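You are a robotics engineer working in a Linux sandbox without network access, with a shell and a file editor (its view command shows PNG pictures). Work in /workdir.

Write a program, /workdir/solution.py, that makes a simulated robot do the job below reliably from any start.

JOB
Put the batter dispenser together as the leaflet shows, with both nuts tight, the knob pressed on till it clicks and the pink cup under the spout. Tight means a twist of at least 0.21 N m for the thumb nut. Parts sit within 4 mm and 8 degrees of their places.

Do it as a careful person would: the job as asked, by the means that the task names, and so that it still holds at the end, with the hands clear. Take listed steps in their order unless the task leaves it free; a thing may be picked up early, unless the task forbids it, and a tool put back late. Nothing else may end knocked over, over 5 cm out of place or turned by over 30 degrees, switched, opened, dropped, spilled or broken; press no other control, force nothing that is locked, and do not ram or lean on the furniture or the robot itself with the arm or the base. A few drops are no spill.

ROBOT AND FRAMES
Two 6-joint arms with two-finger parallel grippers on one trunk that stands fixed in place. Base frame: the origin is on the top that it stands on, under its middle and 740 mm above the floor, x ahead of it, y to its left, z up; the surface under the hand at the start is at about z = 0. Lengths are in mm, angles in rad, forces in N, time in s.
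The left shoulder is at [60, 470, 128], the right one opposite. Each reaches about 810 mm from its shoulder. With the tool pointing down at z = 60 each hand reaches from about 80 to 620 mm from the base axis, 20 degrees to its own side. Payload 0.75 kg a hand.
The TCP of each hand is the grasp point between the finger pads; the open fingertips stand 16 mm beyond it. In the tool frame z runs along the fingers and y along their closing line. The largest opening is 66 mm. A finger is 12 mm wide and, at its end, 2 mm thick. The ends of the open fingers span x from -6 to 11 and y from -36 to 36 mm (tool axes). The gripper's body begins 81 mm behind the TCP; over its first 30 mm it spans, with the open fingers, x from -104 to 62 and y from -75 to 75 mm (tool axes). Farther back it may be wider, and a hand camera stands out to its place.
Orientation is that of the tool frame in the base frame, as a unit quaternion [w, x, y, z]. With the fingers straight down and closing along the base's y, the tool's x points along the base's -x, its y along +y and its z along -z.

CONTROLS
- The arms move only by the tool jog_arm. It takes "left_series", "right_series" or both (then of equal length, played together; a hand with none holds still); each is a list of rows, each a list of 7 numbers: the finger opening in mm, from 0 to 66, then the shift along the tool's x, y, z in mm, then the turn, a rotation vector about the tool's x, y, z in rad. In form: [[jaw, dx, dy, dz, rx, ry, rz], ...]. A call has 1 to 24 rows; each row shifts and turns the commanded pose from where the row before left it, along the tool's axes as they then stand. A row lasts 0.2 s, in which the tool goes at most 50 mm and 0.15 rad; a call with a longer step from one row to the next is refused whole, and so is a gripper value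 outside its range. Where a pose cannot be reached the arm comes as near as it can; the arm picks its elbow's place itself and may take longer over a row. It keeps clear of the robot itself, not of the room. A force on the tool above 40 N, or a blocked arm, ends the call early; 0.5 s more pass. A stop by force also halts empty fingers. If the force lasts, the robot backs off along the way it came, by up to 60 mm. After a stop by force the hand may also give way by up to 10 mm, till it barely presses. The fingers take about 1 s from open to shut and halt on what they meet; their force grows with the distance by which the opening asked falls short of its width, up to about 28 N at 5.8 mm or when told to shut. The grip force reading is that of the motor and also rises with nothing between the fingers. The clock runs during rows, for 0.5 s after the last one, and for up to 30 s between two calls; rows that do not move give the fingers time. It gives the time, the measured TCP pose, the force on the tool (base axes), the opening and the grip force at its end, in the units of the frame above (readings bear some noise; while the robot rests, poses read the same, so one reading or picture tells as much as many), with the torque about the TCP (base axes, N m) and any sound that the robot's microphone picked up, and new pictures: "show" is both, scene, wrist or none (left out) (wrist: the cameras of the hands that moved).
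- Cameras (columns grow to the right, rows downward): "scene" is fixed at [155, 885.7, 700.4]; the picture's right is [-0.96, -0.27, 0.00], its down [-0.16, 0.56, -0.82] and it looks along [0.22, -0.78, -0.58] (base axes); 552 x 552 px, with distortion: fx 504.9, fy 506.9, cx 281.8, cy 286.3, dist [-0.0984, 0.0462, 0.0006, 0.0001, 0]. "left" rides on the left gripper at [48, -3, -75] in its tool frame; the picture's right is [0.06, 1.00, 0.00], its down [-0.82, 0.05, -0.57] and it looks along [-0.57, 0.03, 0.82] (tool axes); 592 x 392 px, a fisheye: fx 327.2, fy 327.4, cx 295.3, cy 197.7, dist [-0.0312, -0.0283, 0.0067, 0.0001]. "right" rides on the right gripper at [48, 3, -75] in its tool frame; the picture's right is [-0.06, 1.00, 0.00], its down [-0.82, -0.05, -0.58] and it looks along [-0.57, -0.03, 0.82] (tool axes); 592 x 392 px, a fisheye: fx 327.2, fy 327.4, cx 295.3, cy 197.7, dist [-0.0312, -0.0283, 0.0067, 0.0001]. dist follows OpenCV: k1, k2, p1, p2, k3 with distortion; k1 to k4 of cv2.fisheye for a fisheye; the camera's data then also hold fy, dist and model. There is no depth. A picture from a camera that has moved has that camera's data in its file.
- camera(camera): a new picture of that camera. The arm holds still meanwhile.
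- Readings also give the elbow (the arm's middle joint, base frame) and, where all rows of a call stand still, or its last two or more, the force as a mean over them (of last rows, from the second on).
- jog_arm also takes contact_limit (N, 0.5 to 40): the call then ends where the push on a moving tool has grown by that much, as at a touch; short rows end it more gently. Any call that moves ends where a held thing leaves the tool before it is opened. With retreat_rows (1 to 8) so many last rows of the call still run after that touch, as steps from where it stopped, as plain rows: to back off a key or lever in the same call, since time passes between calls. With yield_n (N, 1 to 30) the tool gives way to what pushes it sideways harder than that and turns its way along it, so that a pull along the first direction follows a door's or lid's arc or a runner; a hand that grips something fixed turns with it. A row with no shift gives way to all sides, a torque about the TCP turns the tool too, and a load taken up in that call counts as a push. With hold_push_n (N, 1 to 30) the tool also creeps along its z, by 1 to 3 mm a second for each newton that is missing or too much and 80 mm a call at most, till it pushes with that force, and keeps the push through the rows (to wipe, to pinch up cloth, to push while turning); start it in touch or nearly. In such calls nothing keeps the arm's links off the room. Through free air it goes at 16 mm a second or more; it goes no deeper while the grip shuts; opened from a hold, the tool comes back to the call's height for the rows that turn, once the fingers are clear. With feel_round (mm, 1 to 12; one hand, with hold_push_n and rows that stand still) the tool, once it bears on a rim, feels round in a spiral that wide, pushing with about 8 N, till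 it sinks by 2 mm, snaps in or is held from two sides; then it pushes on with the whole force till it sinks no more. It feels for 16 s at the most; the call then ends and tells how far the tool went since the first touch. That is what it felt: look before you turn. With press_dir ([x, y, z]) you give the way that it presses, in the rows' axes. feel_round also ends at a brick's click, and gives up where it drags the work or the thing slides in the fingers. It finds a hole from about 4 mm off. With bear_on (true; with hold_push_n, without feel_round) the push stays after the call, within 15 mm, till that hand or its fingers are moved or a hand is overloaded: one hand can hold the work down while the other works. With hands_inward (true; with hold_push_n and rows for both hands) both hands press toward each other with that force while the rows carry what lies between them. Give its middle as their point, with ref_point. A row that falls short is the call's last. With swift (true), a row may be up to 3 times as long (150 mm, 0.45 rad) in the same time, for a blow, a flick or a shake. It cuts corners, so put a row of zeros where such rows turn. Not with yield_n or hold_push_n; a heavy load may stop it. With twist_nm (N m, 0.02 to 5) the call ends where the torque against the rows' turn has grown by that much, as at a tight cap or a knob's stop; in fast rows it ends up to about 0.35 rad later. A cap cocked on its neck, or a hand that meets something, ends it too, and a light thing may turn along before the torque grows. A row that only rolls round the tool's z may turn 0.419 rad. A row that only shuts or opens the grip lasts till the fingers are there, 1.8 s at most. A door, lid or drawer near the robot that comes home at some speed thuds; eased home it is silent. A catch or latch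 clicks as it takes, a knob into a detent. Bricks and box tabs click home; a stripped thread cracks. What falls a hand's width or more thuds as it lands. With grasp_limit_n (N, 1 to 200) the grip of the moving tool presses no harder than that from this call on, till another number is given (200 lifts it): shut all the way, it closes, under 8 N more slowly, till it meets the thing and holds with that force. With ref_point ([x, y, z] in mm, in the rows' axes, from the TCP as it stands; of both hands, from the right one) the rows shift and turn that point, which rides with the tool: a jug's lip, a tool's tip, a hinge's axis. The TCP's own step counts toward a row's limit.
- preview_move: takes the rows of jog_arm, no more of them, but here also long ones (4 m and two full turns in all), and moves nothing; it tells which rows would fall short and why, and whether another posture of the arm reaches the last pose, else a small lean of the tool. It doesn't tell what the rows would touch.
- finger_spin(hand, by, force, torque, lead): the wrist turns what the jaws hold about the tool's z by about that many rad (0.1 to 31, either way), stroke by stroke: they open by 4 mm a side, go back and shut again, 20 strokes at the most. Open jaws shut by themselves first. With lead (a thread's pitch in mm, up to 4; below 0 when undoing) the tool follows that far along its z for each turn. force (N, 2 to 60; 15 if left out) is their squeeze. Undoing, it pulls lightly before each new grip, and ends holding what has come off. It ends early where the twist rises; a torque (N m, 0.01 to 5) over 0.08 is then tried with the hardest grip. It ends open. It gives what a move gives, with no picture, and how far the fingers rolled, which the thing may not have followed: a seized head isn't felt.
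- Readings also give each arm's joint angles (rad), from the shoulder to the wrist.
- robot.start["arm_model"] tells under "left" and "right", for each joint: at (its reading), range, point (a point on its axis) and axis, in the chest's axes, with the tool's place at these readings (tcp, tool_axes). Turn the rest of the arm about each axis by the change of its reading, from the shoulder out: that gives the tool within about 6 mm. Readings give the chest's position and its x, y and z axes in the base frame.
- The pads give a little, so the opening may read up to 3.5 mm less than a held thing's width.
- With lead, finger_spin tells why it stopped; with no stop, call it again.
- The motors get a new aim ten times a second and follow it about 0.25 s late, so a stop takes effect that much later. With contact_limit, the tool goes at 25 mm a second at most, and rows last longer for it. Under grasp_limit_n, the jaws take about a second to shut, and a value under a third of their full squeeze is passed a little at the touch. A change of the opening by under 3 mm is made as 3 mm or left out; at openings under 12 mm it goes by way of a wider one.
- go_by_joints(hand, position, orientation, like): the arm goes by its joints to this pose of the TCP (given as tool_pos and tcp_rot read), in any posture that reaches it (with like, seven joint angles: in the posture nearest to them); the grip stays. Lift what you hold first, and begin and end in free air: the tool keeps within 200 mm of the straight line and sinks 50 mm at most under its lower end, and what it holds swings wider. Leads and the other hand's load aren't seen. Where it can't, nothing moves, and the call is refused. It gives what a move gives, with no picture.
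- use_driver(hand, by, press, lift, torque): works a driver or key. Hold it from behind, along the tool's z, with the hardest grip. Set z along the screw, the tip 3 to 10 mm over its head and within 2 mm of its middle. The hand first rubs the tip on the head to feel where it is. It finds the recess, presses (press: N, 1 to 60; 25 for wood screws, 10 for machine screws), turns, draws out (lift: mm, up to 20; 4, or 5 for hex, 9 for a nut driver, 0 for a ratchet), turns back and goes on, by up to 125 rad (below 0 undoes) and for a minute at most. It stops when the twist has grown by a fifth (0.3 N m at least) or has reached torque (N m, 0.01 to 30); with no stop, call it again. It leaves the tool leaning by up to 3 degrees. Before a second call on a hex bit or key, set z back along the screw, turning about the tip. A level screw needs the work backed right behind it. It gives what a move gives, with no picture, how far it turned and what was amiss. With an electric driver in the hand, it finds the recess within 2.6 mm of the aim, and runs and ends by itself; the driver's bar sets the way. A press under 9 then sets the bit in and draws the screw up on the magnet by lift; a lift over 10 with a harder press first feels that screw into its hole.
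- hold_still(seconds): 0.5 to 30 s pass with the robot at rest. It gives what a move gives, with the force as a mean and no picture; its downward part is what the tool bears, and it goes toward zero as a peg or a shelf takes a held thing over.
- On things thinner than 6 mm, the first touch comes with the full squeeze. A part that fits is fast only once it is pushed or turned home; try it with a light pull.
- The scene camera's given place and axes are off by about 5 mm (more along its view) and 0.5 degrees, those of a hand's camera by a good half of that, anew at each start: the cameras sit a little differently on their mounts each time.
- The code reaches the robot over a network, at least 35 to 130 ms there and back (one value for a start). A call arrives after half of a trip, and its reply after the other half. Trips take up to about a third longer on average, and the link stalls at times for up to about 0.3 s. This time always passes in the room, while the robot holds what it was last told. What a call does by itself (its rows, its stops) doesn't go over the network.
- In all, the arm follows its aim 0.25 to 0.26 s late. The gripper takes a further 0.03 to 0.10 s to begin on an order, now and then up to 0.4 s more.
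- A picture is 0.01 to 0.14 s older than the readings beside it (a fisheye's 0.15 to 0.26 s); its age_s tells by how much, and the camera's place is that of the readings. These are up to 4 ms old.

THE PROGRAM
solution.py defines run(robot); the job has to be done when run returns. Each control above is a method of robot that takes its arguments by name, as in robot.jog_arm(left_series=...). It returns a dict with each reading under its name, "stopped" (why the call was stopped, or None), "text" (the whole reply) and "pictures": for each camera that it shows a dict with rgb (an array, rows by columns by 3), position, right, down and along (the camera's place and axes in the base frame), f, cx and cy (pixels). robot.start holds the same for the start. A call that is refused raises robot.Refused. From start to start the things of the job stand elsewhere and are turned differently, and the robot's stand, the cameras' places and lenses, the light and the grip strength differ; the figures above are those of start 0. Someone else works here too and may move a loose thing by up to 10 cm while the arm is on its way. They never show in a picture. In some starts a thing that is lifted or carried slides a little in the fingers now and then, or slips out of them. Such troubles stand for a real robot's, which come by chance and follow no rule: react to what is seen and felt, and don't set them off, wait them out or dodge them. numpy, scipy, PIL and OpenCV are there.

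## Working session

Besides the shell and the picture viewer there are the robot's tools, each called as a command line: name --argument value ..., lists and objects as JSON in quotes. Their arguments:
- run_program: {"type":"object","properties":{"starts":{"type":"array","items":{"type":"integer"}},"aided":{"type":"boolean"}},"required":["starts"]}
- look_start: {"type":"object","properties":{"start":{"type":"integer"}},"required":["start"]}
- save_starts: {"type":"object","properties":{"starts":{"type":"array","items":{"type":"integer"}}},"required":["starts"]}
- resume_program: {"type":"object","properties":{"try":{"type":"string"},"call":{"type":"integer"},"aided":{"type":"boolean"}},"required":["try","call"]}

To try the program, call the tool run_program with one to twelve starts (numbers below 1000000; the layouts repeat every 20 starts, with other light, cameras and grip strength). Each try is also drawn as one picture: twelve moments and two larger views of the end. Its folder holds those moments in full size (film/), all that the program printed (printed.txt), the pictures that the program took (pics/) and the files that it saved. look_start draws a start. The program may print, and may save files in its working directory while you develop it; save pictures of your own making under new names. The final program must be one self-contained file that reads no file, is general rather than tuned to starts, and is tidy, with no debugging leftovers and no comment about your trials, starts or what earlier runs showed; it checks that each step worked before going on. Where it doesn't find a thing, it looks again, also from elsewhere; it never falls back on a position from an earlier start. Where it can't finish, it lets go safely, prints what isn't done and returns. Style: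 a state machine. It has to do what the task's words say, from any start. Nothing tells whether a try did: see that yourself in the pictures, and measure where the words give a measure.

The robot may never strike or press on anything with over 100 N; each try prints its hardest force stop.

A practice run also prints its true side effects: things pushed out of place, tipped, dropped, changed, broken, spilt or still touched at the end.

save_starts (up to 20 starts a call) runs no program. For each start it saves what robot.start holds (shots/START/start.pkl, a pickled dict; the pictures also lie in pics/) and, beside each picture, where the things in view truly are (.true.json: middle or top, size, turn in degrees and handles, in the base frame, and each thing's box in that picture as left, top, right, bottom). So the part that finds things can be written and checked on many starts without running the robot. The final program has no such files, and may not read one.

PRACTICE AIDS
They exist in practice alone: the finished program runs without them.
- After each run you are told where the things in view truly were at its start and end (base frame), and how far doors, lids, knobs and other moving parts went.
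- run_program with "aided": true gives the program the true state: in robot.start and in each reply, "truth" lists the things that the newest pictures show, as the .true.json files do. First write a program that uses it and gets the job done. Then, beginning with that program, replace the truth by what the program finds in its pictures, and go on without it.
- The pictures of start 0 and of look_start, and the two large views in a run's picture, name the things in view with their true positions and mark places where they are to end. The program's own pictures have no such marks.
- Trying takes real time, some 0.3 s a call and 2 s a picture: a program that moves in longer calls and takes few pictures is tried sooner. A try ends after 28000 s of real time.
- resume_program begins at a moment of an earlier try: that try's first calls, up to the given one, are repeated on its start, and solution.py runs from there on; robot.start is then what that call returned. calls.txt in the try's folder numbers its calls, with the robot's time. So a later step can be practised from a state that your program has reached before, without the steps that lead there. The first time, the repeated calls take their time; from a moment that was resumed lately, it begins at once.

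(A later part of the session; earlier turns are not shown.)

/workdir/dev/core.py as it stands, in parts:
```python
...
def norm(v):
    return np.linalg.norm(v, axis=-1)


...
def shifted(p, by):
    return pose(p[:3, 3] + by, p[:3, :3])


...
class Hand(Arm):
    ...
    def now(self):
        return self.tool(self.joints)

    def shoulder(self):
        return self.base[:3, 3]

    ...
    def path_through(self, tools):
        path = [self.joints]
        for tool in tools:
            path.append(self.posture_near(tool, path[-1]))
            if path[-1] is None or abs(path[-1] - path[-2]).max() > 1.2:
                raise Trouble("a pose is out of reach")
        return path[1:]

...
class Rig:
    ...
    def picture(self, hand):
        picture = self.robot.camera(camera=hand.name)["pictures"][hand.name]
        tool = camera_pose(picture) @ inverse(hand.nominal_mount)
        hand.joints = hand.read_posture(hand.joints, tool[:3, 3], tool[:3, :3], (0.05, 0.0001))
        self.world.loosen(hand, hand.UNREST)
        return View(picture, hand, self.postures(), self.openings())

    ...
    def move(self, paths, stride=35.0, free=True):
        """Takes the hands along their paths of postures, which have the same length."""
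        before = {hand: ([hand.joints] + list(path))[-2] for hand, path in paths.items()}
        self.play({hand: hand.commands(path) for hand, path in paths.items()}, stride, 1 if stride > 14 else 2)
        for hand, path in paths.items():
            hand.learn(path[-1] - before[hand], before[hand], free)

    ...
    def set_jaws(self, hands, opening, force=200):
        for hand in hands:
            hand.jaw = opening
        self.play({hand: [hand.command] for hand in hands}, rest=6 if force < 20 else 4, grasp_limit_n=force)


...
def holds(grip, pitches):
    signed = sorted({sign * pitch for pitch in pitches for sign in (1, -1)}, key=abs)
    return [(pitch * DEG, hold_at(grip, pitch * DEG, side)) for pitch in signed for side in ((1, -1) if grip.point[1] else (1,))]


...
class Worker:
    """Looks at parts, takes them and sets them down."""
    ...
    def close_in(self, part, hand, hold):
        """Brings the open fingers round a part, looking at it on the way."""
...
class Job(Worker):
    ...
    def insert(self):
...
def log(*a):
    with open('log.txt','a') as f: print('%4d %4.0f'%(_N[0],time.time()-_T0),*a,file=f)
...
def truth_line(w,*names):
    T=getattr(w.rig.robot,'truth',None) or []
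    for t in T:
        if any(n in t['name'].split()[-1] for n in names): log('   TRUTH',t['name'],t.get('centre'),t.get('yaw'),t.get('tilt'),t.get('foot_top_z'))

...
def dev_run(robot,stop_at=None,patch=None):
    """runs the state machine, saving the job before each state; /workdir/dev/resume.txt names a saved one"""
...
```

```bash
cd /workdir; cat src/70_hand.py src/40_arm.py
```

```text
# -------------------------------------------------------------------------- the hands

SAG = np.array([0, 46, 19, 100, 70, 0]) * 1e-3
PLAY, PLAY_UNDER_LOAD = np.array([2, 4.6, 2, 3, 3, 4]) * 1e-3, np.array([0, 31, 10, 0, 0, 0]) * 1e-3
LEVERS, LEVEL_FIRST = np.array([450, 500, 400, 150, 220, 110.0]), np.array([1, 1, 0.4])


class Trouble(Exception):
    """A step did not work out and has to be tried anew."""


def travel(a, b):
    return norm((b - a) * LEVERS)


class Hand(Arm):
    """An arm with soft joints, whose command has to lead it by their sag and dead band."""

    def __init__(self, name, side):
        super().__init__(side)
        self.name, self.jaw, self.drift = name, WIDEST, np.zeros(6)
        self.joints = self.command = self.opening = self.force = self.twist = None
        self.home = self.postures(pose((290, 380 * side, 330), facing(-0.37 * side, 0.2)))[0]

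    def note(self, reply):
        angles = np.delete(reply[self.name + "_joint angles"], 2)
        rotation = Rotation.from_quat(np.roll(reply[self.name + "_tcp_rot"], -1)).as_matrix()
        self.joints = self.read_posture(angles, reply[self.name + "_tool_pos"], rotation, (0.1, 0.002))
        self.opening, self.force = reply[self.name + "_opening"], np.array(reply[self.name + "_wrist_force"])
        self.twist = -rotation[:, 2] @ reply[self.name + "_ft_torque"]

    def now(self):
        return self.tool(self.joints)

    def shoulder(self):
        return self.base[:3, 3]

    def friction(self, joints):
        """Sag and half the dead band of each joint."""
        weight = place(self.tool(joints, False), -120 * Z)
        load = self.jacobian(joints, False).T @ np.r_[Z, np.cross(weight, Z)] / 1000
        return SAG * load, PLAY + PLAY_UNDER_LOAD * abs(load)

    def slack(self):
        """Where each command lies in its joint's dead band."""
        return self.command - self.joints - self.friction(self.joints)[0] - self.drift

    def strain(self, point):
        """How far the command of a point of the tool lies beyond what the dead bands explain."""
        slack, play = self.slack(), self.friction(self.joints)[1]
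        motion = self.jacobian(self.joints) @ (slack - np.clip(slack, -play, play))
        return motion[:3] + np.cross(motion[3:], place(self.now(), point))

    def commands(self, path):
        """Two commands for each posture: one takes up the dead band, the next one moves."""
        out, command, here = [], self.command, self.joints
        for goal in path:
            sense = np.sign(goal - here) * (abs(goal - here) > 2e-4)
            (sag, play), (next_sag, next_play) = self.friction(here), self.friction(goal)
            ready = command + sense * np.maximum(0.8 * play - sense * (command - here - sag - self.drift), 0)
            command = ready + goal - here + next_sag - sag + sense * (next_play - play)
            out, here = out + [ready, command], goal
        return out

    def learn(self, step, before, free):
        """A joint that has just moved has its command at the edge of its dead band, or beyond it if something bears on the hand."""
        sense = np.sign(step)
        beyond = sense * self.slack() - self.friction(self.joints)[1]
        self.drift += np.clip(sense * (self.joints - before) / 0.009, 0, 0.85) * sense * (beyond if free else beyond.clip(max=0))

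    def rows(self, commands):
        frames = self.tool(commands, False)
        steps = np.linalg.inv(frames[:-1]) @ frames[1:]
        return np.c_[np.full(len(steps), self.jaw), steps[:, :3, 3], turn_of(steps[:, :3, :3])]

    def path_through(self, tools):
        path = [self.joints]
        for tool in tools:
            path.append(self.posture_near(tool, path[-1]))
            if path[-1] is None or abs(path[-1] - path[-2]).max() > 1.2:
                raise Trouble("a pose is out of reach")
        return path[1:]

    def correction(self, tool, point, tilt, ease=0.3):
        """The posture that puts a point of the tool in its place. The wrist rests while the tilt is fine, the elbow
        while the point misses by less than ease without it, and no joint turns back through its dead band for a trifle."""
        if norm(turn_of(tool[:3, :3] @ self.now()[:3, :3].T)) > tilt:
            return self.path_through([tool])[0]
        at, slope = place(self.now(), point), self.jacobian(self.joints)[:, :3]
        slope, miss = slope[:3] - skew(at) @ slope[3:], place(tool, point) - at
        step = np.r_[np.linalg.lstsq(slope[:, :2], miss, rcond=None)[0], 0]
        if norm(miss - slope @ step) > ease:
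            step = np.linalg.solve(slope, miss)
        trifling = (norm(slope.T * LEVEL_FIRST) * abs(step) < 0.3) & (step * self.slack()[:3] < 0)
        return self.joints + np.r_[step * ~trifling, 0, 0, 0]


class Rig:
    """Moves the hands and takes the pictures."""

    def __init__(self, robot, world):
        self.robot, self.world, self.clicks = robot, world, 0
        self.hands = self.left, self.right = Hand("left", 1), Hand("right", -1)
        self.note(robot.start)
        for hand in self.hands:
            hand.command = hand.joints
            world.enter(hand, hand.SPREAD)

    def other(self, hand):
        return self.right if hand is self.left else self.left

    def note(self, reply):
        for hand in self.hands:
            hand.note(reply)

    def jog(self, series, **options):
        try:
            reply = self.robot.jog_arm(**{hand.name + "_series": np.asarray(rows).tolist() for hand, rows in series.items()}, **options)
        except self.robot.Refused as refusal:
            raise Trouble("a move was refused: %s" % refusal) from None
        self.note(reply)
        self.clicks += any(line.startswith("heard") and ("snap" in line or "click" in line) for line in reply["text"].splitlines())
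        return reply

    def postures(self):
        return {hand: hand.joints for hand in self.hands}

    def openings(self):
        return {hand: hand.opening for hand in self.hands}

    def picture(self, hand):
        picture = self.robot.camera(camera=hand.name)["pictures"][hand.name]
        tool = camera_pose(picture) @ inverse(hand.nominal_mount)
        hand.joints = hand.read_posture(hand.joints, tool[:3, 3], tool[:3, :3], (0.05, 0.0001))
        self.world.loosen(hand, hand.UNREST)
        return View(picture, hand, self.postures(), self.openings())

    def play(self, tracks, stride=35.0, rest=1, **options):
        """Runs the hands' commands through their tracks of joint commands, in step with each other."""
        dense = {hand: [hand.command] for hand in tracks}
        for goals in zip(*tracks.values()):
            lines = {hand: np.linspace(dense[hand][-1], goal, 9) for hand, goal in zip(tracks, goals)}
            rows = np.vstack([hand.rows(commands) for hand, commands in lines.items()])
            count = int(8.5 * max(norm(rows[:, 1:4]).max() / stride, norm(rows[:, 4:]).max() / 0.12)) + 1
            for hand, commands in lines.items():
                dense[hand].extend(np.linspace(commands[0], commands[-1], count + 1)[1:])
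        dense = {hand: np.array(commands + commands[-1:] * rest) for hand, commands in dense.items()}
        for first in range(0, max(map(len, dense.values())) - 1, 24):
            parts = {hand: commands[first:first + 25] for hand, commands in dense.items()}
            reply = self.jog({hand: hand.rows(part) for hand, part in parts.items()}, **options)
            for hand, part in parts.items():
                hand.command = hand.posture_near(hand.tool(part[-1], False), hand.joints, False, -1)
            if reply["stopped"] or any(travel(hand.command, hand.joints) > 120 for hand in tracks):
                self.resync(*tracks)
                raise Trouble("a move was stopped: %s" % reply["stopped"])

    def resync(self, *hands):
        for hand in hands:
            hand.command, hand.drift = hand.joints, np.zeros(6)

    def move(self, paths, stride=35.0, free=True):
        """Takes the hands along their paths of postures, which have the same length."""
        before = {hand: ([hand.joints] + list(path))[-2] for hand, path in paths.items()}
        self.play({hand: hand.commands(path) for hand, path in paths.items()}, stride, 1 if stride > 14 else 2)
        for hand, path in paths.items():
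            hand.learn(path[-1] - before[hand], before[hand], free)

    def settle(self, hand, tool, point=0 * Z, tolerance=0.8, tilt=0.02, tries=8, free=True):
        """Creeps up on a near pose; returns the distance that is left."""
        for left in range(tries, -1, -1):
            miss = norm((place(tool, point) - place(hand.now(), point)) * LEVEL_FIRST)
            leaning = norm(turn_of(tool[:3, :3] @ hand.now()[:3, :3].T)) > tilt
            if not left or (miss < tolerance and not leaning):
                return miss
            self.move({hand: [hand.correction(tool, point, tilt if left > tries // 2 else 3 * tilt)]}, 12, free)

    def glide(self, hand, tool, stride=15.0, free=True):
        """Goes straight to a near pose."""
        start = hand.now()
        count = int(norm(tool[:3, 3] - start[:3, 3]) / 40) + 1
        self.move({hand: hand.path_through(blend(start, tool, (i + 1) / count) for i in range(count))}, stride, free)

    def relax(self, *hands):
        """Sets each command to the middle of its dead band, so that the hands give way evenly."""
        self.play({hand: [hand.command - hand.slack()] for hand in hands}, 12)

    def roll(self, hand, angle):
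        """Turns the last joint alone, clockwise as the hand sees it."""
        count = int(abs(angle) / 0.35) + 1
        reply = self.jog({hand: [[hand.jaw, 0, 0, 0, 0, 0, angle / count]] * count + [[hand.jaw, 0, 0, 0, 0, 0, 0]] * 2})
        hand.command = hand.command - np.eye(6)[5] * hand.side * angle
        if reply["stopped"]:
            self.resync(hand)
            raise Trouble("a turn was stopped: %s" % reply["stopped"])

    def push(self, hand, force, rows, **options):
        """Presses straight down with a force while so many rows pass."""
        down = -hand.now()[2, :3]
        self.jog({hand: [[hand.jaw, 0, 0, 0, 0, 0, 0]] * rows}, hold_push_n=force, press_dir=down.tolist(), **options)
        self.resync(hand)

    def set_jaws(self, hands, opening, force=200):
        for hand in hands:
            hand.jaw = opening
        self.play({hand: [hand.command] for hand in hands}, rest=6 if force < 20 else 4, grasp_limit_n=force)


# ----------------------------------------------------------------------------- arms

UPPER_ARM, FOREARM, TOOL = np.array([59.55, 0, 300.0]), 300.0, 200.0
JOINT_RANGE = np.array([[-3.05, 3.05], [-1.81, 1.22], [0.04, 3.10], [-3.05, 3.05], [-1.83, 2.19], [-3.05, 3.05]])


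class Arm:
    """Kinematics of one arm, with the corrections learnt for its joints, base and camera."""

    SPREAD = np.r_[[0.012, 0.012, 0.015, 0.03, 0.025, 0.025], [3.0] * 3, [0.008] * 3, [3.0] * 3, [0.006] * 3]
    UNREST = np.repeat([3e-4, 3e-4, 0.02, 5e-5, 0.07, 1e-4], 3)

    def __init__(self, side):
        self.side = side
        self.nominal_base = self.base = pose((60, 470 * side, 128.1))
        along, right = unit([-0.5748, 0.0351 * side, 0.8175]), unit([0.0604 * side, 0.9982, 0])
        down = unit(np.cross(along, right))
        self.nominal_mount = self.mount = pose((47.9, -2.8 * side, -75.3), np.c_[np.cross(down, along), down, along])
        self.offsets = np.zeros(6)

    def absorb(self, step):
        self.offsets = self.offsets + step[:6]
        self.base, self.mount = nudged(self.base, step[6:12]), nudged(self.mount, step[12:])

    def links(self, joints, true=True):
        """Frames at the six joints and at the TCP, for one posture or a stack of them."""
        joints = np.asarray(joints, float) + (self.offsets if true else 0)
        frame, frames = self.base if true else self.nominal_base, []
        steps = (0 * Z, 0 * Z, UPPER_ARM, FOREARM * Z, 0 * Z, 0 * Z)
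        for i, step in enumerate(steps):
            roll = i in (0, 3, 5)
            angle = joints[..., i] * (-self.side if roll else 1)
            a, b = (0, 1) if roll else (2, 0)
            link = np.tile(pose(step), angle.shape + (1, 1))
            link[..., a, a] = link[..., b, b] = np.cos(angle)
            link[..., b, a], link[..., a, b] = np.sin(angle), -np.sin(angle)
            frame = frame @ link
            frames.append(frame)
        return frames + [frame @ pose(TOOL * Z)]

    def tool(self, joints, true=True):
        return self.links(joints, true)[6]

    def jacobian(self, joints, true=True):
        """Motion of the tool about the origin for each joint."""
        frames = self.links(joints, true)
        axes = [-self.side * frames[i][:3, 2] if i in (0, 3, 5) else frames[i][:3, 1] for i in range(6)]
        return np.array([np.r_[np.cross(frame[:3, 3], axis), axis] for frame, axis in zip(frames, axes)]).T

    def sensitivity(self, joints, camera):
        """Motion of the tool, or of its camera, for each correction."""
        lens = twists(self.tool(joints) @ self.mount) if camera else np.zeros((6, 6))
        return np.hstack([self.jacobian(joints), twists(self.base), lens])

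    def postures(self, tool, true=True, margin=0.03):
        """The postures, elbow up, that put the tool there."""
        tool = inverse(self.base if true else self.nominal_base) @ tool
        wrist = tool[:3, 3] - TOOL * tool[:3, 2]
        upper, crank = norm(UPPER_ARM), np.arctan2(UPPER_ARM[0], UPPER_ARM[2])
        cosine = (wrist @ wrist - upper ** 2 - FOREARM ** 2) / (2 * upper * FOREARM)
        if abs(cosine) > 1:
            return []
        heading, bend = np.arctan2(wrist[1], wrist[0]), np.arccos(cosine)
        stoop = np.arctan2(norm(wrist[:2]), wrist[2]) - np.arctan2(FOREARM * np.sin(bend), upper + FOREARM * cosine)
        rest = (turn(Z * heading) @ turn(Y * (stoop + bend))).T @ tool[:3, :3]
        roll, spin = np.arctan2(rest[1, 2], rest[0, 2]), np.arctan2(rest[2, 1], -rest[2, 0])
        pitch, sense, out = np.arccos(np.clip(rest[2, 2], -1, 1)), -self.side, []
        for flip in (0, 1):
            joints = np.array([sense * heading, stoop - crank, bend + crank, sense * roll + flip * np.pi,
                               pitch * (1 - 2 * flip), sense * spin + flip * np.pi])
            joints = wrap(joints - (self.offsets if true else 0))
            if (joints > JOINT_RANGE[:, 0] + margin).all() and (joints < JOINT_RANGE[:, 1] - margin).all():
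                out.append(joints)
        return out

    def posture_near(self, tool, like, true=True, margin=0.03):
        return min(self.postures(tool, true, margin), key=lambda joints: abs(joints - like).sum(), default=None)

    def read_posture(self, angles, position, rotation, spread):
        """Merges the joint readings with a reading of the tool's pose, good to spread (mm, rad)."""
        tool = self.tool(angles, False)
        slope = self.jacobian(angles, False)
        slope[:3] -= skew(tool[:3, 3]) @ slope[3:]
        weight = 1 / np.repeat(spread, 3)
        miss = np.r_[position - tool[:3, 3], turn_of(rotation @ tool[:3, :3].T)] * weight
        slope = slope * weight[:, None]
        return angles + np.linalg.solve(slope.T @ slope + np.eye(6) / 0.0005 ** 2, slope.T @ miss)
```

```bash
cd /workdir; for s in 87 92 88; do echo == $s; grep -E "bear|carr|drag|TROUBLE|site|^ *[0-9]+ +[0-9.]+ stand" runs/033_start$s/log.txt | cut -c1-220 | head -24; done; cat dev/debug.py | sed -n 1,105p
```

```text
== 87
  32  165 stand [240.   18.3   6.4] [ 0.4 -3.8 10.7] deg reach 9
  32  176 site [288.  12.  12.] [-0.  0. 80.] deg via [240.   18.3   6.4] [ 0.4 -3.8 10.7] deg [513.7 478.5 577.4 481.2] []
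  63  206    bear [(array([-0.4,  0.2, -9.9]), array([ -5.9,   6.1, -13.6])), (array([-0.1, -3.8, -7.2]), array([  0.6,  -4.3, -13.6]))]
  65  208    bear [(array([0.6, 0. , 1.4]), array([ -2.3,   0. , -13.1])), (array([ 0.8,  0.1, -2.2]), array([  1.7,   1.3, -10.5]))]
  67  212    bear [(array([ 1.3,  0.8, -3.3]), array([  3. ,  -0.8, -13.8])), (array([-1.3,  2.2, -3.9]), array([ 0.6,  4.3, -9.6]))]
  69  216    bear [(array([-0.3,  1.8,  0.7]), array([ 5.1, -4.2, -8.1])), (array([ 3.1, -0.3,  0.4]), array([ -6.7,  -7.9, -13.5]))]
  70  217    bear [(array([-0.9,  2. ,  4.3]), array([ 1.3,  4.9, -6.9])), (array([ 2.8, -1. ,  4.1]), array([ 3. , -1.3, -8.6]))]
  71  218    bear [(array([ 4. , -1.6,  6.1]), array([ 4.5,  2.2, -2.2])), (array([ 0.9, -0.4,  3.6]), array([ 4.6, -3. ,  8.2]))]
  72  219    bear [(array([ 3.7, -1.6,  6.1]), array([ 8. , -2.1,  2.2])), (array([ 0.9, -0.2,  3.5]), array([ 0.3, -6.1,  4.3]))]
  73  221    bear [(array([ 3.5, -1.5,  6. ]), array([10.7, -2.8,  7.6])), (array([0.8, 0. , 3.5]), array([ -3. , -11. ,   2.4]))]
  74  222    bear [(array([ 3. , -1.3,  5.9]), array([15.5, -5.6,  9.9])), (array([0.7, 0.1, 3.4]), array([ 3.3, -6.7, 15.9]))]
  75  224    bear [(array([ 2.8, -1.1,  5.8]), array([16.1, -8.9, 15. ])), (array([1. , 0.4, 3.4]), array([ 0.7, -7.8, 12.3]))]
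  76  226 TROUBLE the stand does not come along
 108  278 stand [289.2  13.6  11.9] [ 0.  -0.  80.5] deg reach -37
 767 1117 TROUBLE the knob is not in sight
== 92
  32  187 stand [505.9 -14.1   7.5] [-0.   3.3  2.8] deg reach 206
 136  320 TROUBLE there is no way to take the nut
 170  363 TROUBLE there is no way to take the nut
 202  402 TROUBLE there is no way to take the nut
 238  446 TROUBLE there is no way to take the nut
== 88
  32  179 stand [496.1   7.4   8.7] [-0.4  3.3  5.7] deg reach 194
  32  191 site [288. -48.  12.] [-0. -0. 80.] deg via [406.1  47.4  12. ] [-0.   0.  15.7] deg [592.1 516.9 698.  554.2] ['knob', 'cup']
  32  191 STATE clear_site the cup in the ring
  67  231 stand [495.9   7.8   8.1] [-0.2  3.3  5.7] deg reach 193
  67  234 site [372.   0.  12.] [-0. -0. 90.] deg via [415.9  67.8  12. ] [-0.   0.   5.7] deg [598.5 488.6 709.2 589.9] []
 100  267    dragged [(array([-2.7,  1.4,  3.4]), array([ 6.3, -7. , -5.6])), (array([-1.2, -2.1,  2.7]), array([ 0.5, -0.8, -8.8]))]
 101  270    bear [(array([ -2.2,   1.4, -14.1]), array([  1.7,  -1.1, -11. ])), (array([-0.9, -1.8, -8.6]), array([  0.4,  -1.4, -13.1]))]
 102  272    bear [(array([ 1. ,  0.1, -8.2]), array([  1.1,  -0.7, -12.6])), (array([ 1.9, -0.6, -4.4]), array([  2.3,   0.5, -12.9]))]
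 105  275 TROUBLE a move was stopped: stopped in row 5 (left hand): the arm was blocked; the commanded pose is now the measured one
 137  346 stand [397.7  62.4  12.1] [-0.  -0.   6.4] deg reach 83
 137  350 site [384. -12.  12.] [ -0.  -0. 100.] deg via [397.7  62.4  12.1] [-0.  -0.   6.4] deg [587.7 484.7 694.3 576.1] []
 164  374    bear [(array([ -1.4,   1.6, -15.8]), array([ -8.7,   5.9, -13.9])), (array([ -1.1,  -0.5, -17.1]), array([ -2. ,  -6.4, -10.9]))]
 165  375    bear [(array([ 0.9, -1.2, -7.2]), array([  3.1,  -2.5, -10.7])), (array([  1.2,  -1.7, -12.4]), array([  2.5,   3.3, -12.7]))]
 166  376    bear [(array([  1.3,  -0. , -11.5]), array([10.4, -9.6, -5.9])), (array([  1. ,   0.5, -10.4]), array([  4.1,   5.3, -14.6]))]
 167  377    bear [(array([ -0.2,   0.6, -10.3]), array([  4.4,  -5.1, -13. ])), (array([ -0.7,   0.2, -11.7]), array([  6. ,  12.3, -12.1]))]
 169  378 TROUBLE a move was stopped: stopped in row 5 (right hand): the arm was blocked; the commanded pose is now the measured one
 205  427 stand [396.2  61.2  12. ] [-0. -0.  6.] deg reach 83
 205  430 site [384. -12.  12.] [ -0.  -0. 100.] deg via [396.2  61.2  12. ] [-0. -0.  6.] deg [587.6 484.3 691.9 574.8] []
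 232  454    bear [(array([ -2.8,   1.5, -18.1]), array([ -6.8,   6.7, -14. ])), (array([ -2.2,  -1.1, -18.6]), array([ -4.2,  -9.5, -11.9]))]
 233  456    bear [(array([  0.1,   0.9, -10.2]), array([  2.1,  -0.8, -14. ])), (array([  0.3,   1. , -13.7]), array([  0.3,   0.7, -12.7]))]
 234  457    bear [(array([ 1.6,  0.2, -9.8]), array([  8.5,  -7.6, -12.6])), (array([  1.1,   1.1, -14. ]), array([ 5.9, 17.4, -7.9]))]
 236  459 TROUBLE a move was stopped: stopped in row 5 (right hand): the arm was blocked; the commanded pose is now the measured one
 272  504 stand [393.3  61.6  12.1] [-0.  -0.   5.3] deg reach 81
 272  507 site [384. -12.  12.] [ -0.  -0. 100.] deg via [393.3  61.6  12.1] [-0.  -0.   5.3] deg [586.1 481.3 689.3 574.8] []
import os,pickle,time
np.set_printoptions(precision=1,suppress=True,linewidth=200)
_T0=time.time();_N=[0]
def log(*a):
    with open('log.txt','a') as f: print('%4d %4.0f'%(_N[0],time.time()-_T0),*a,file=f)
def describe(p): return '%s %s deg'%(p[:3,3],turn_of(p[:3,:3])/DEG)
_K=[0]
def debug_views(w,views,parts):
    ims=[]
    for v in views:
        p=parts[0];at=p.pose_at(v.joints);c=place(at,p.middle);s=float(np.clip(norm(v.eye-c)/327*400/(2.3*p.reach+25),0.8,3))
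        im=cv2.resize((255*(v.rgb[...,::-1]/255.)**0.65).astype(np.uint8),None,fx=s,fy=s,interpolation=cv2.INTER_CUBIC)
        for q in parts:
            P,uv,n=w.world.visible(v,q)
            if len(P):
                r,g=v.edges(uv,n,1);ok=(abs(r)<0.9)&(g>3)
                for u,o in zip((uv+.5)*s-.5,ok): cv2.circle(im,tuple(int(x) for x in np.round(u*16)),14,(0,255,0) if o else (0,0,255),-1,cv2.LINE_AA,4)
        x,y=np.clip(v.project(c),0,[592,392])*s;pad=cv2.copyMakeBorder(im,200,200,200,200,0);o=pad[int(y):int(y)+400,int(x):int(x)+400]
        o=np.ascontiguousarray(o[::-1,::-1] if v.fisheye else o);cv2.putText(o,'%d %s %s'%(_N[0],p.name,getattr(v.owner,'name','scene')),(4,16),0,0.55,(0,255,255),1);ims.append(o)
    os.makedirs('dbg',exist_ok=True)
    for o in ims[:4]: cv2.imwrite('dbg/%03d_%04d.jpg'%(_K[0],_N[0]),o);_K[0]+=1
class Spy:
    """counts calls, keeps the newest truth, logs odd texts"""
    def __init__(s,robot): s.robot=robot;s.start=robot.start;s.Refused=robot.Refused;s.truth=robot.start.get('truth')
    def __getattr__(s,name):
        if name.startswith('__'): raise AttributeError(name)
        f=getattr(s.robot,name)
        def call(**kw):
            _N[0]+=1;r=s.last=f(**kw)
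            if r.get('truth'): s.truth=r['truth']
            extra=[l for l in r['text'].split('\n') if not l.startswith(('time_s','left_','right_','chest','truth')) and l.strip() and 'joints allow' not in l]
            if name!='camera' and (extra or r.get('stopped')): log('  <%s>'%name,r.get('stopped'),' | '.join(extra)[:500])
            return r
        return call
def truth_line(w,*names):
    T=getattr(w.rig.robot,'truth',None) or []
    for t in T:
        if any(n in t['name'].split()[-1] for n in names): log('   TRUTH',t['name'],t.get('centre'),t.get('yaw'),t.get('tilt'),t.get('foot_top_z'))

_pic=Rig.picture
def _picture(s,hand):
    s.robot.last=None;v=_pic(s,hand)
    os.makedirs('views',exist_ok=True);r=s.robot.last;p=dict(r['pictures'][hand.name]);p['rgb']=cv2.imencode('.png',np.asarray(p['rgb']))[1]
    pickle.dump(dict(picture=p,hand=hand.name,joints={h.name:q for h,q in v.joints.items()},openings={h.name:q for h,q in v.openings.items()},truth=r.get('truth')),open('views/%04d.pkl'%_N[0],'wb'))
    return v
Rig.picture=_picture
def load_views(rig,folder,first=0,last=1e9):
    import glob
    out=[];H={h.name:h for h in rig.hands}
    for f in sorted(glob.glob(folder+'/views/*.pkl')):
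        if first<=int(f[-8:-4])<=last:
            d=pickle.load(open(f,'rb'));d['picture']['rgb']=cv2.imdecode(d['picture']['rgb'],1)
            out.append(View(d['picture'],H[d['hand']],{H[k]:q for k,q in d['joints'].items()},{H[k]:q for k,q in d['openings'].items()}));out[-1].truth=d['truth'];out[-1].n=int(f[-8:-4])
    return out
def dev_run(robot,stop_at=None,patch=None):
    """runs the state machine, saving the job before each state; /workdir/dev/resume.txt names a saved one"""
    spy=Spy(robot);f='/workdir/dev/resume.txt'
    if robot.start['time_s']>1:
        job,name,_N[0]=load_job(open(f).read().strip());job.rig.robot=spy;state=getattr(job,name)
        for p in job.stock+[job.board]:
            q=Part(p.name);p.grip,p.solids,p.skin=q.grip,q.solids,q.skin
        fix_job(job)
    else: job=Job(spy);state=job.survey
    os.makedirs('states',exist_ok=True)
    while state:
        job.rig.robot=None;pickle.dump((job,state.__name__,_N[0]),open('states/%04d_%s.pkl'%(_N[0],state.__name__),'wb'));job.rig.robot=spy
        log('STATE',state.__name__,job.step and job.step.label)
        if stop_at and stop_at(job,state.__name__): break
        state=job.advance(state) if hasattr(job,'advance') else state()
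    return job
_move=Rig.move
TRACE=[False]
def _mv(s,paths,stride=35.0,free=True):
    b={h:(h.joints,h.command,h.slack()) for h in paths}
    _move(s,paths,stride,free)
    for h,p in paths.items():
        if TRACE[0] and travel(p[-1],b[h][0])<25:
            log('       want',(p[-1]-b[h][0])*1e3,'cmd',(h.command-b[h][1])*1e3,'got',(h.joints-b[h][0])*1e3,'slack',b[h][2]*1e3,'play',h.friction(h.joints)[1][:3]*1e3)
Rig.move=_mv
def dev_load(robot): return dev_run(robot,lambda j,s:True)

class _U(pickle.Unpickler):
    def find_class(s,m,n):
        if n=='Step': return _OldStep
        return super().find_class(m,n)
class _OldStep(tuple):
    def __new__(c,*a): return tuple.__new__(c,a)
def load_job(f): return _U(open(f,'rb')).load()
def fix_job(job):
    new=lambda s:[t for t in STEPS if t.name==s[1] and np.sign(t.seat[0])==np.sign(s[5][0])][0]
    job.mounted={new(s):p for s,p in job.mounted.items()}
    if job.step: job.step=new(job.step)
    job.rig.clicks=getattr(job.rig,'clicks',0)
    for k,v in dict(origin=None,counts=collections.Counter(),stand_ready=True,clicks_before=0,idle_twists={h:[0.05] for h in job.rig.hands}).items():
        if not hasattr(job,k): setattr(job,k,v)
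_play=Rig.play
def _pl(s,tracks,stride=35.0,rest=1,**o):
    b={h:(h.joints,h.command,h.drift.copy()) for h in tracks}
    try: _play(s,tracks,stride,rest,**o)
    finally:
        r=s.robot.last
        with open('trace.pkl','ab') as f:
            for h in tracks: pickle.dump(dict(n=_N[0],hand=h.name,q0=b[h][0],c0=b[h][1],drift=b[h][2],q=h.joints,c=h.command,stride=stride,rest=rest,f=r[h.name+'_wrist_force'],t=r[h.name+'_ft_torque'],
                load=next((p.name for p in s.world.parts if p.holder is h),None),text=r['text'] if _N[0]%40==0 else None,keys=list(r) if _N[0]%40==0 else None),f)
Rig.play=_pl
```

```bash
cd /workdir; ls runs/034_start112/states | head -5; ls runs/034_start102/states | head -12; cat dev/stub.py; echo runs/034_start112/states/0026_ready_stand.pkl; cat > dev/exp1.py <<'E'
import sys;sys.path.insert(0,'/workdir/dev')
from core import *
import core
def slide(self, stand, frames, holds):
    rig, last = self.rig, stand.frame
    for hand, hold in holds.items():
        self.close_in(stand, hand, hold)
    rig.set_jaws(rig.hands, 0)
    z0={h:h.now()[:3,3] for h in rig.hands}
    log('reach',[norm((z0[h]-h.shoulder())[:2]) for h in rig.hands])
    try:
      for k in range(9):
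        rig.move({hand: hand.path_through([shifted(hand.now(), 7 * Z)]) for hand in rig.hands}, 9, free=False)
        log(k,[(h.now()[:3,3]-z0[h],h.force,(h.command-h.joints)*1e3,h.opening) for h in rig.hands])
        if k%2: rig.picture(rig.left);truth_line(self,'stand','board')
    except Trouble as t: log(t)
    raise SystemExit
Worker.slide=slide
def run(robot):
    try: dev_run(robot)
    except SystemExit: pass
E
cp dev/exp1.py solution.py; echo /workdir/runs/034_start112/states/0026_ready_stand.pkl > dev/resume.txt
```

```text
0000_survey.pkl
0028_next_step.pkl
0028_ready_stand.pkl
0062_recover.pkl
0066_survey.pkl
0000_survey.pkl
0028_next_step.pkl
0028_ready_stand.pkl
0032_clear_site.pkl
0036_pick.pkl
0048_put_by.pkl
0060_next_step.pkl
0060_ready_stand.pkl
0092_recover.pkl
0096_survey.pkl
0120_next_step.pkl
0120_ready_stand.pkl
import sys;sys.path.insert(0,'/workdir/dev')
from core import *
def run(robot):
    dev_run(robot,lambda j,s:j.counts['troubles',len(j.mounted)]>3)
runs/034_start112/states/0026_ready_stand.pkl
```

```bash
cd /workdir; echo /workdir/runs/034_start112/states/0028_ready_stand.pkl > dev/resume.txt
```

```text
(no output)
```

resume_program --try "034_start112" --call 28 --aided true

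```text
start 112: the program ran to its end; ended at 110 s after 42 calls; force stops 0; side effects: dispenser stand is still touched; picture: runs/035_start112/film.png
truly, at the start (base frame, mm): dispenser stand middle [510.0, -16.0, 97.0], turned 2.0 degrees; small pink cup middle [212.0, -40.0, 27.0], turned -6.0 degrees; funnel yoke middle [351.0, 313.0, 28.0], turned 0.0 degrees; batter funnel middle [428.0, -303.0, 80.0], turned -132.0 degrees; valve rod middle [466.0, -157.0, 105.0], turned -90.0 degrees; valve spring middle [300.0, -347.0, 26.0], turned -26.0 degrees; funnel lid middle [207.0, -298.0, 27.0], turned -169.0 degrees; thumb nut middle [179.0, 251.0, 9.0], turned 105.0 degrees; thumb nut middle [278.0, 200.0, 21.0], turned 46.0 degrees; valve knob middle [503.0, 248.0, 25.0], turned 54.0 degrees; dispenser board middle [366.0, 28.0, 20.0], turned -90.0 degrees; dispenser leaflet middle [638.0, 328.0, 133.0], turned -90.0 degrees
truly, at the end (base frame, mm): dispenser stand middle [504.0, -16.0, 139.0], turned 6.0 degrees; small pink cup middle [212.0, -40.0, 27.0], turned -6.0 degrees; funnel yoke middle [351.0, 313.0, 28.0], turned 0.0 degrees; batter funnel middle [428.0, -303.0, 80.0], turned -132.0 degrees; valve rod middle [466.0, -157.0, 105.0], turned -90.0 degrees; valve spring middle [300.0, -347.0, 26.0], turned -26.0 degrees; funnel lid middle [207.0, -298.0, 27.0], turned -169.0 degrees; thumb nut middle [179.0, 251.0, 9.0], turned 105.0 degrees; thumb nut middle [278.0, 200.0, 21.0], turned 46.0 degrees; valve knob middle [503.0, 248.0, 25.0], turned 54.0 degrees; dispenser board middle [366.0, 28.0, 20.0], turned -90.0 degrees; dispenser leaflet middle [638.0, 328.0, 133.0], turned -90.0 degrees
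```

```bash
cd /workdir; tail -22 runs/035_start112/log.txt | cut -c1-330
```

```text
  40   26    follow stand 5 0.76 248 [76.]
  46   30    follow stand 5 0.84 563 [84.]
  50   32    follow stand 5 0.4 602 [40.]
  50   32    follow stand 24 0.62 606 [62.]
  57   36 reach [np.float64(729.6866021604894), np.float64(584.9585715105775)]
  58   37 0 [(array([-1.2,  0.4, -0.1]), array([-2.4,  0.9, -2.1]), array([ -2.7, -12.6,  -1.4, -10.3,   1.9,   3.9]), 14.3), (array([-1.4, -3.9,  0.2]), array([ -3.1,  -2.9, -11.8]), array([  1.1, -34.5, -16.1,   0. ,  -7.9,   1.7]), 14.6)]
  59   38 1 [(array([-2.7,  2.3,  0. ]), array([-12.4,   9.7,  -7.8]), array([ -2.2, -15.2,  -7.9,  -8.1, -11.4,   2.5]), 13.3), (array([-2.2, -4.1,  2.6]), array([ -2. ,  -2.2, -15.4]), array([  2.5, -38.2, -23.3,  -2.4,  -2.4,   2.7]), 13.0)]
  60   38    TRUTH dispenser stand [505.0, -17.0, 97.0] 5.0 4 [-1.0, 196.0]
  60   38    TRUTH dispenser board [366.0, 28.0, 20.0] -90.0 0 [0.0, 40.0]
  61   39 2 [(array([-3.2,  2.7,  0.2]), array([-11.6,   8.2,  -9.3]), array([ -2. , -16.4, -18.5, -10.7,  -4.5,   4.9]), 13.3), (array([-2.2, -4.3,  6.2]), array([ -1.9,  -3.9, -15.2]), array([  2.7, -41.5, -27.6,  -2.4,   1. ,   2.4]), 13.0)]
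  62   40 3 [(array([-2.9,  2.2,  5.3]), array([-11.4,   8.8, -10.6]), array([ -2.4, -23.8,  -8.5,  -9.3, -10.9,   5.3]), 13.3), (array([-1.9, -3.7, 12.4]), array([ -1. ,  -2.5, -15.5]), array([  2.5, -44.8, -25.3,  -2.3,   1.6,   2.2]), 13.0)]
  63   40    TRUTH dispenser stand [504.0, -17.0, 105.0] 5.0 5 [4.0, 206.0]
  63   40    TRUTH dispenser board [366.0, 28.0, 20.0] -90.0 0 [0.0, 40.0]
  64   41 4 [(array([-2.9,  2.3, 11. ]), array([-10.2,   6.9,  -8.9]), array([ -2.5, -21.9, -16.9,  -8.7,  -3. ,   1.8]), 13.3), (array([-2. , -3.2, 19.1]), array([ -3. ,  -2.4, -15.1]), array([  2.3, -47.1, -21.7,  -4.1,  -1.8,   2.1]), 13.0)]
  65   41 5 [(array([-3. ,  3.1, 18.7]), array([-12.6,   8.4,  -9.8]), array([ -2.1, -17. , -23.8,  -7. ,  -0.6,   1.2]), 13.3), (array([-1.7, -2.4, 27.7]), array([ -3.2,  -4. , -16. ]), array([  1.9, -48.9, -14.1,  -4.2,  -5.6,   3.9]), 13.0)]
  66   42    TRUTH dispenser stand [504.0, -16.0, 119.0] 5.0 6 [17.0, 222.0]
  66   42    TRUTH dispenser board [366.0, 28.0, 20.0] -90.0 0 [0.0, 40.0]
  67   43 6 [(array([-3. ,  3.7, 25.2]), array([-10.4,   8.5, -10.8]), array([ -1.6, -14.8, -28.6,  -6.7,   0.1,   2.5]), 13.0), (array([-1.9, -2.7, 32.1]), array([ -0.7,  -2.7, -15.4]), array([  1.9, -50.1, -19.8,  -4.1,  -2.1,   3.8]), 13.0)]
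  68   43 7 [(array([-2.8,  3.9, 32.5]), array([-11.9,   8.5, -10.7]), array([ -1.5, -15.1, -27.4,  -5. ,  -0. ,   2.9]), 13.0), (array([-1.8, -2.5, 39. ]), array([ -1.7,  -2.9, -14.8]), array([  1.8, -50.8, -19. ,  -4.1,  -2.3,   5.6]), 13.0)]
  69   44    TRUTH dispenser stand [504.0, -16.0, 132.0] 6.0 5 [30.0, 233.0]
  69   44    TRUTH dispenser board [366.0, 28.0, 20.0] -90.0 0 [0.0, 40.0]
  70   44 8 [(array([-2.9,  4.1, 39.8]), array([-10.5,   7.7, -10.5]), array([ -1.4, -21.3, -12.2,  -4.2, -12.9,   2.6]), 13.0), (array([-2.1, -2. , 46.5]), array([ -0.6,  -1. , -14.2]), array([  1.3, -50.7, -17.9,  -5.3,  -1.9,   5.5]), 13.0)]
```

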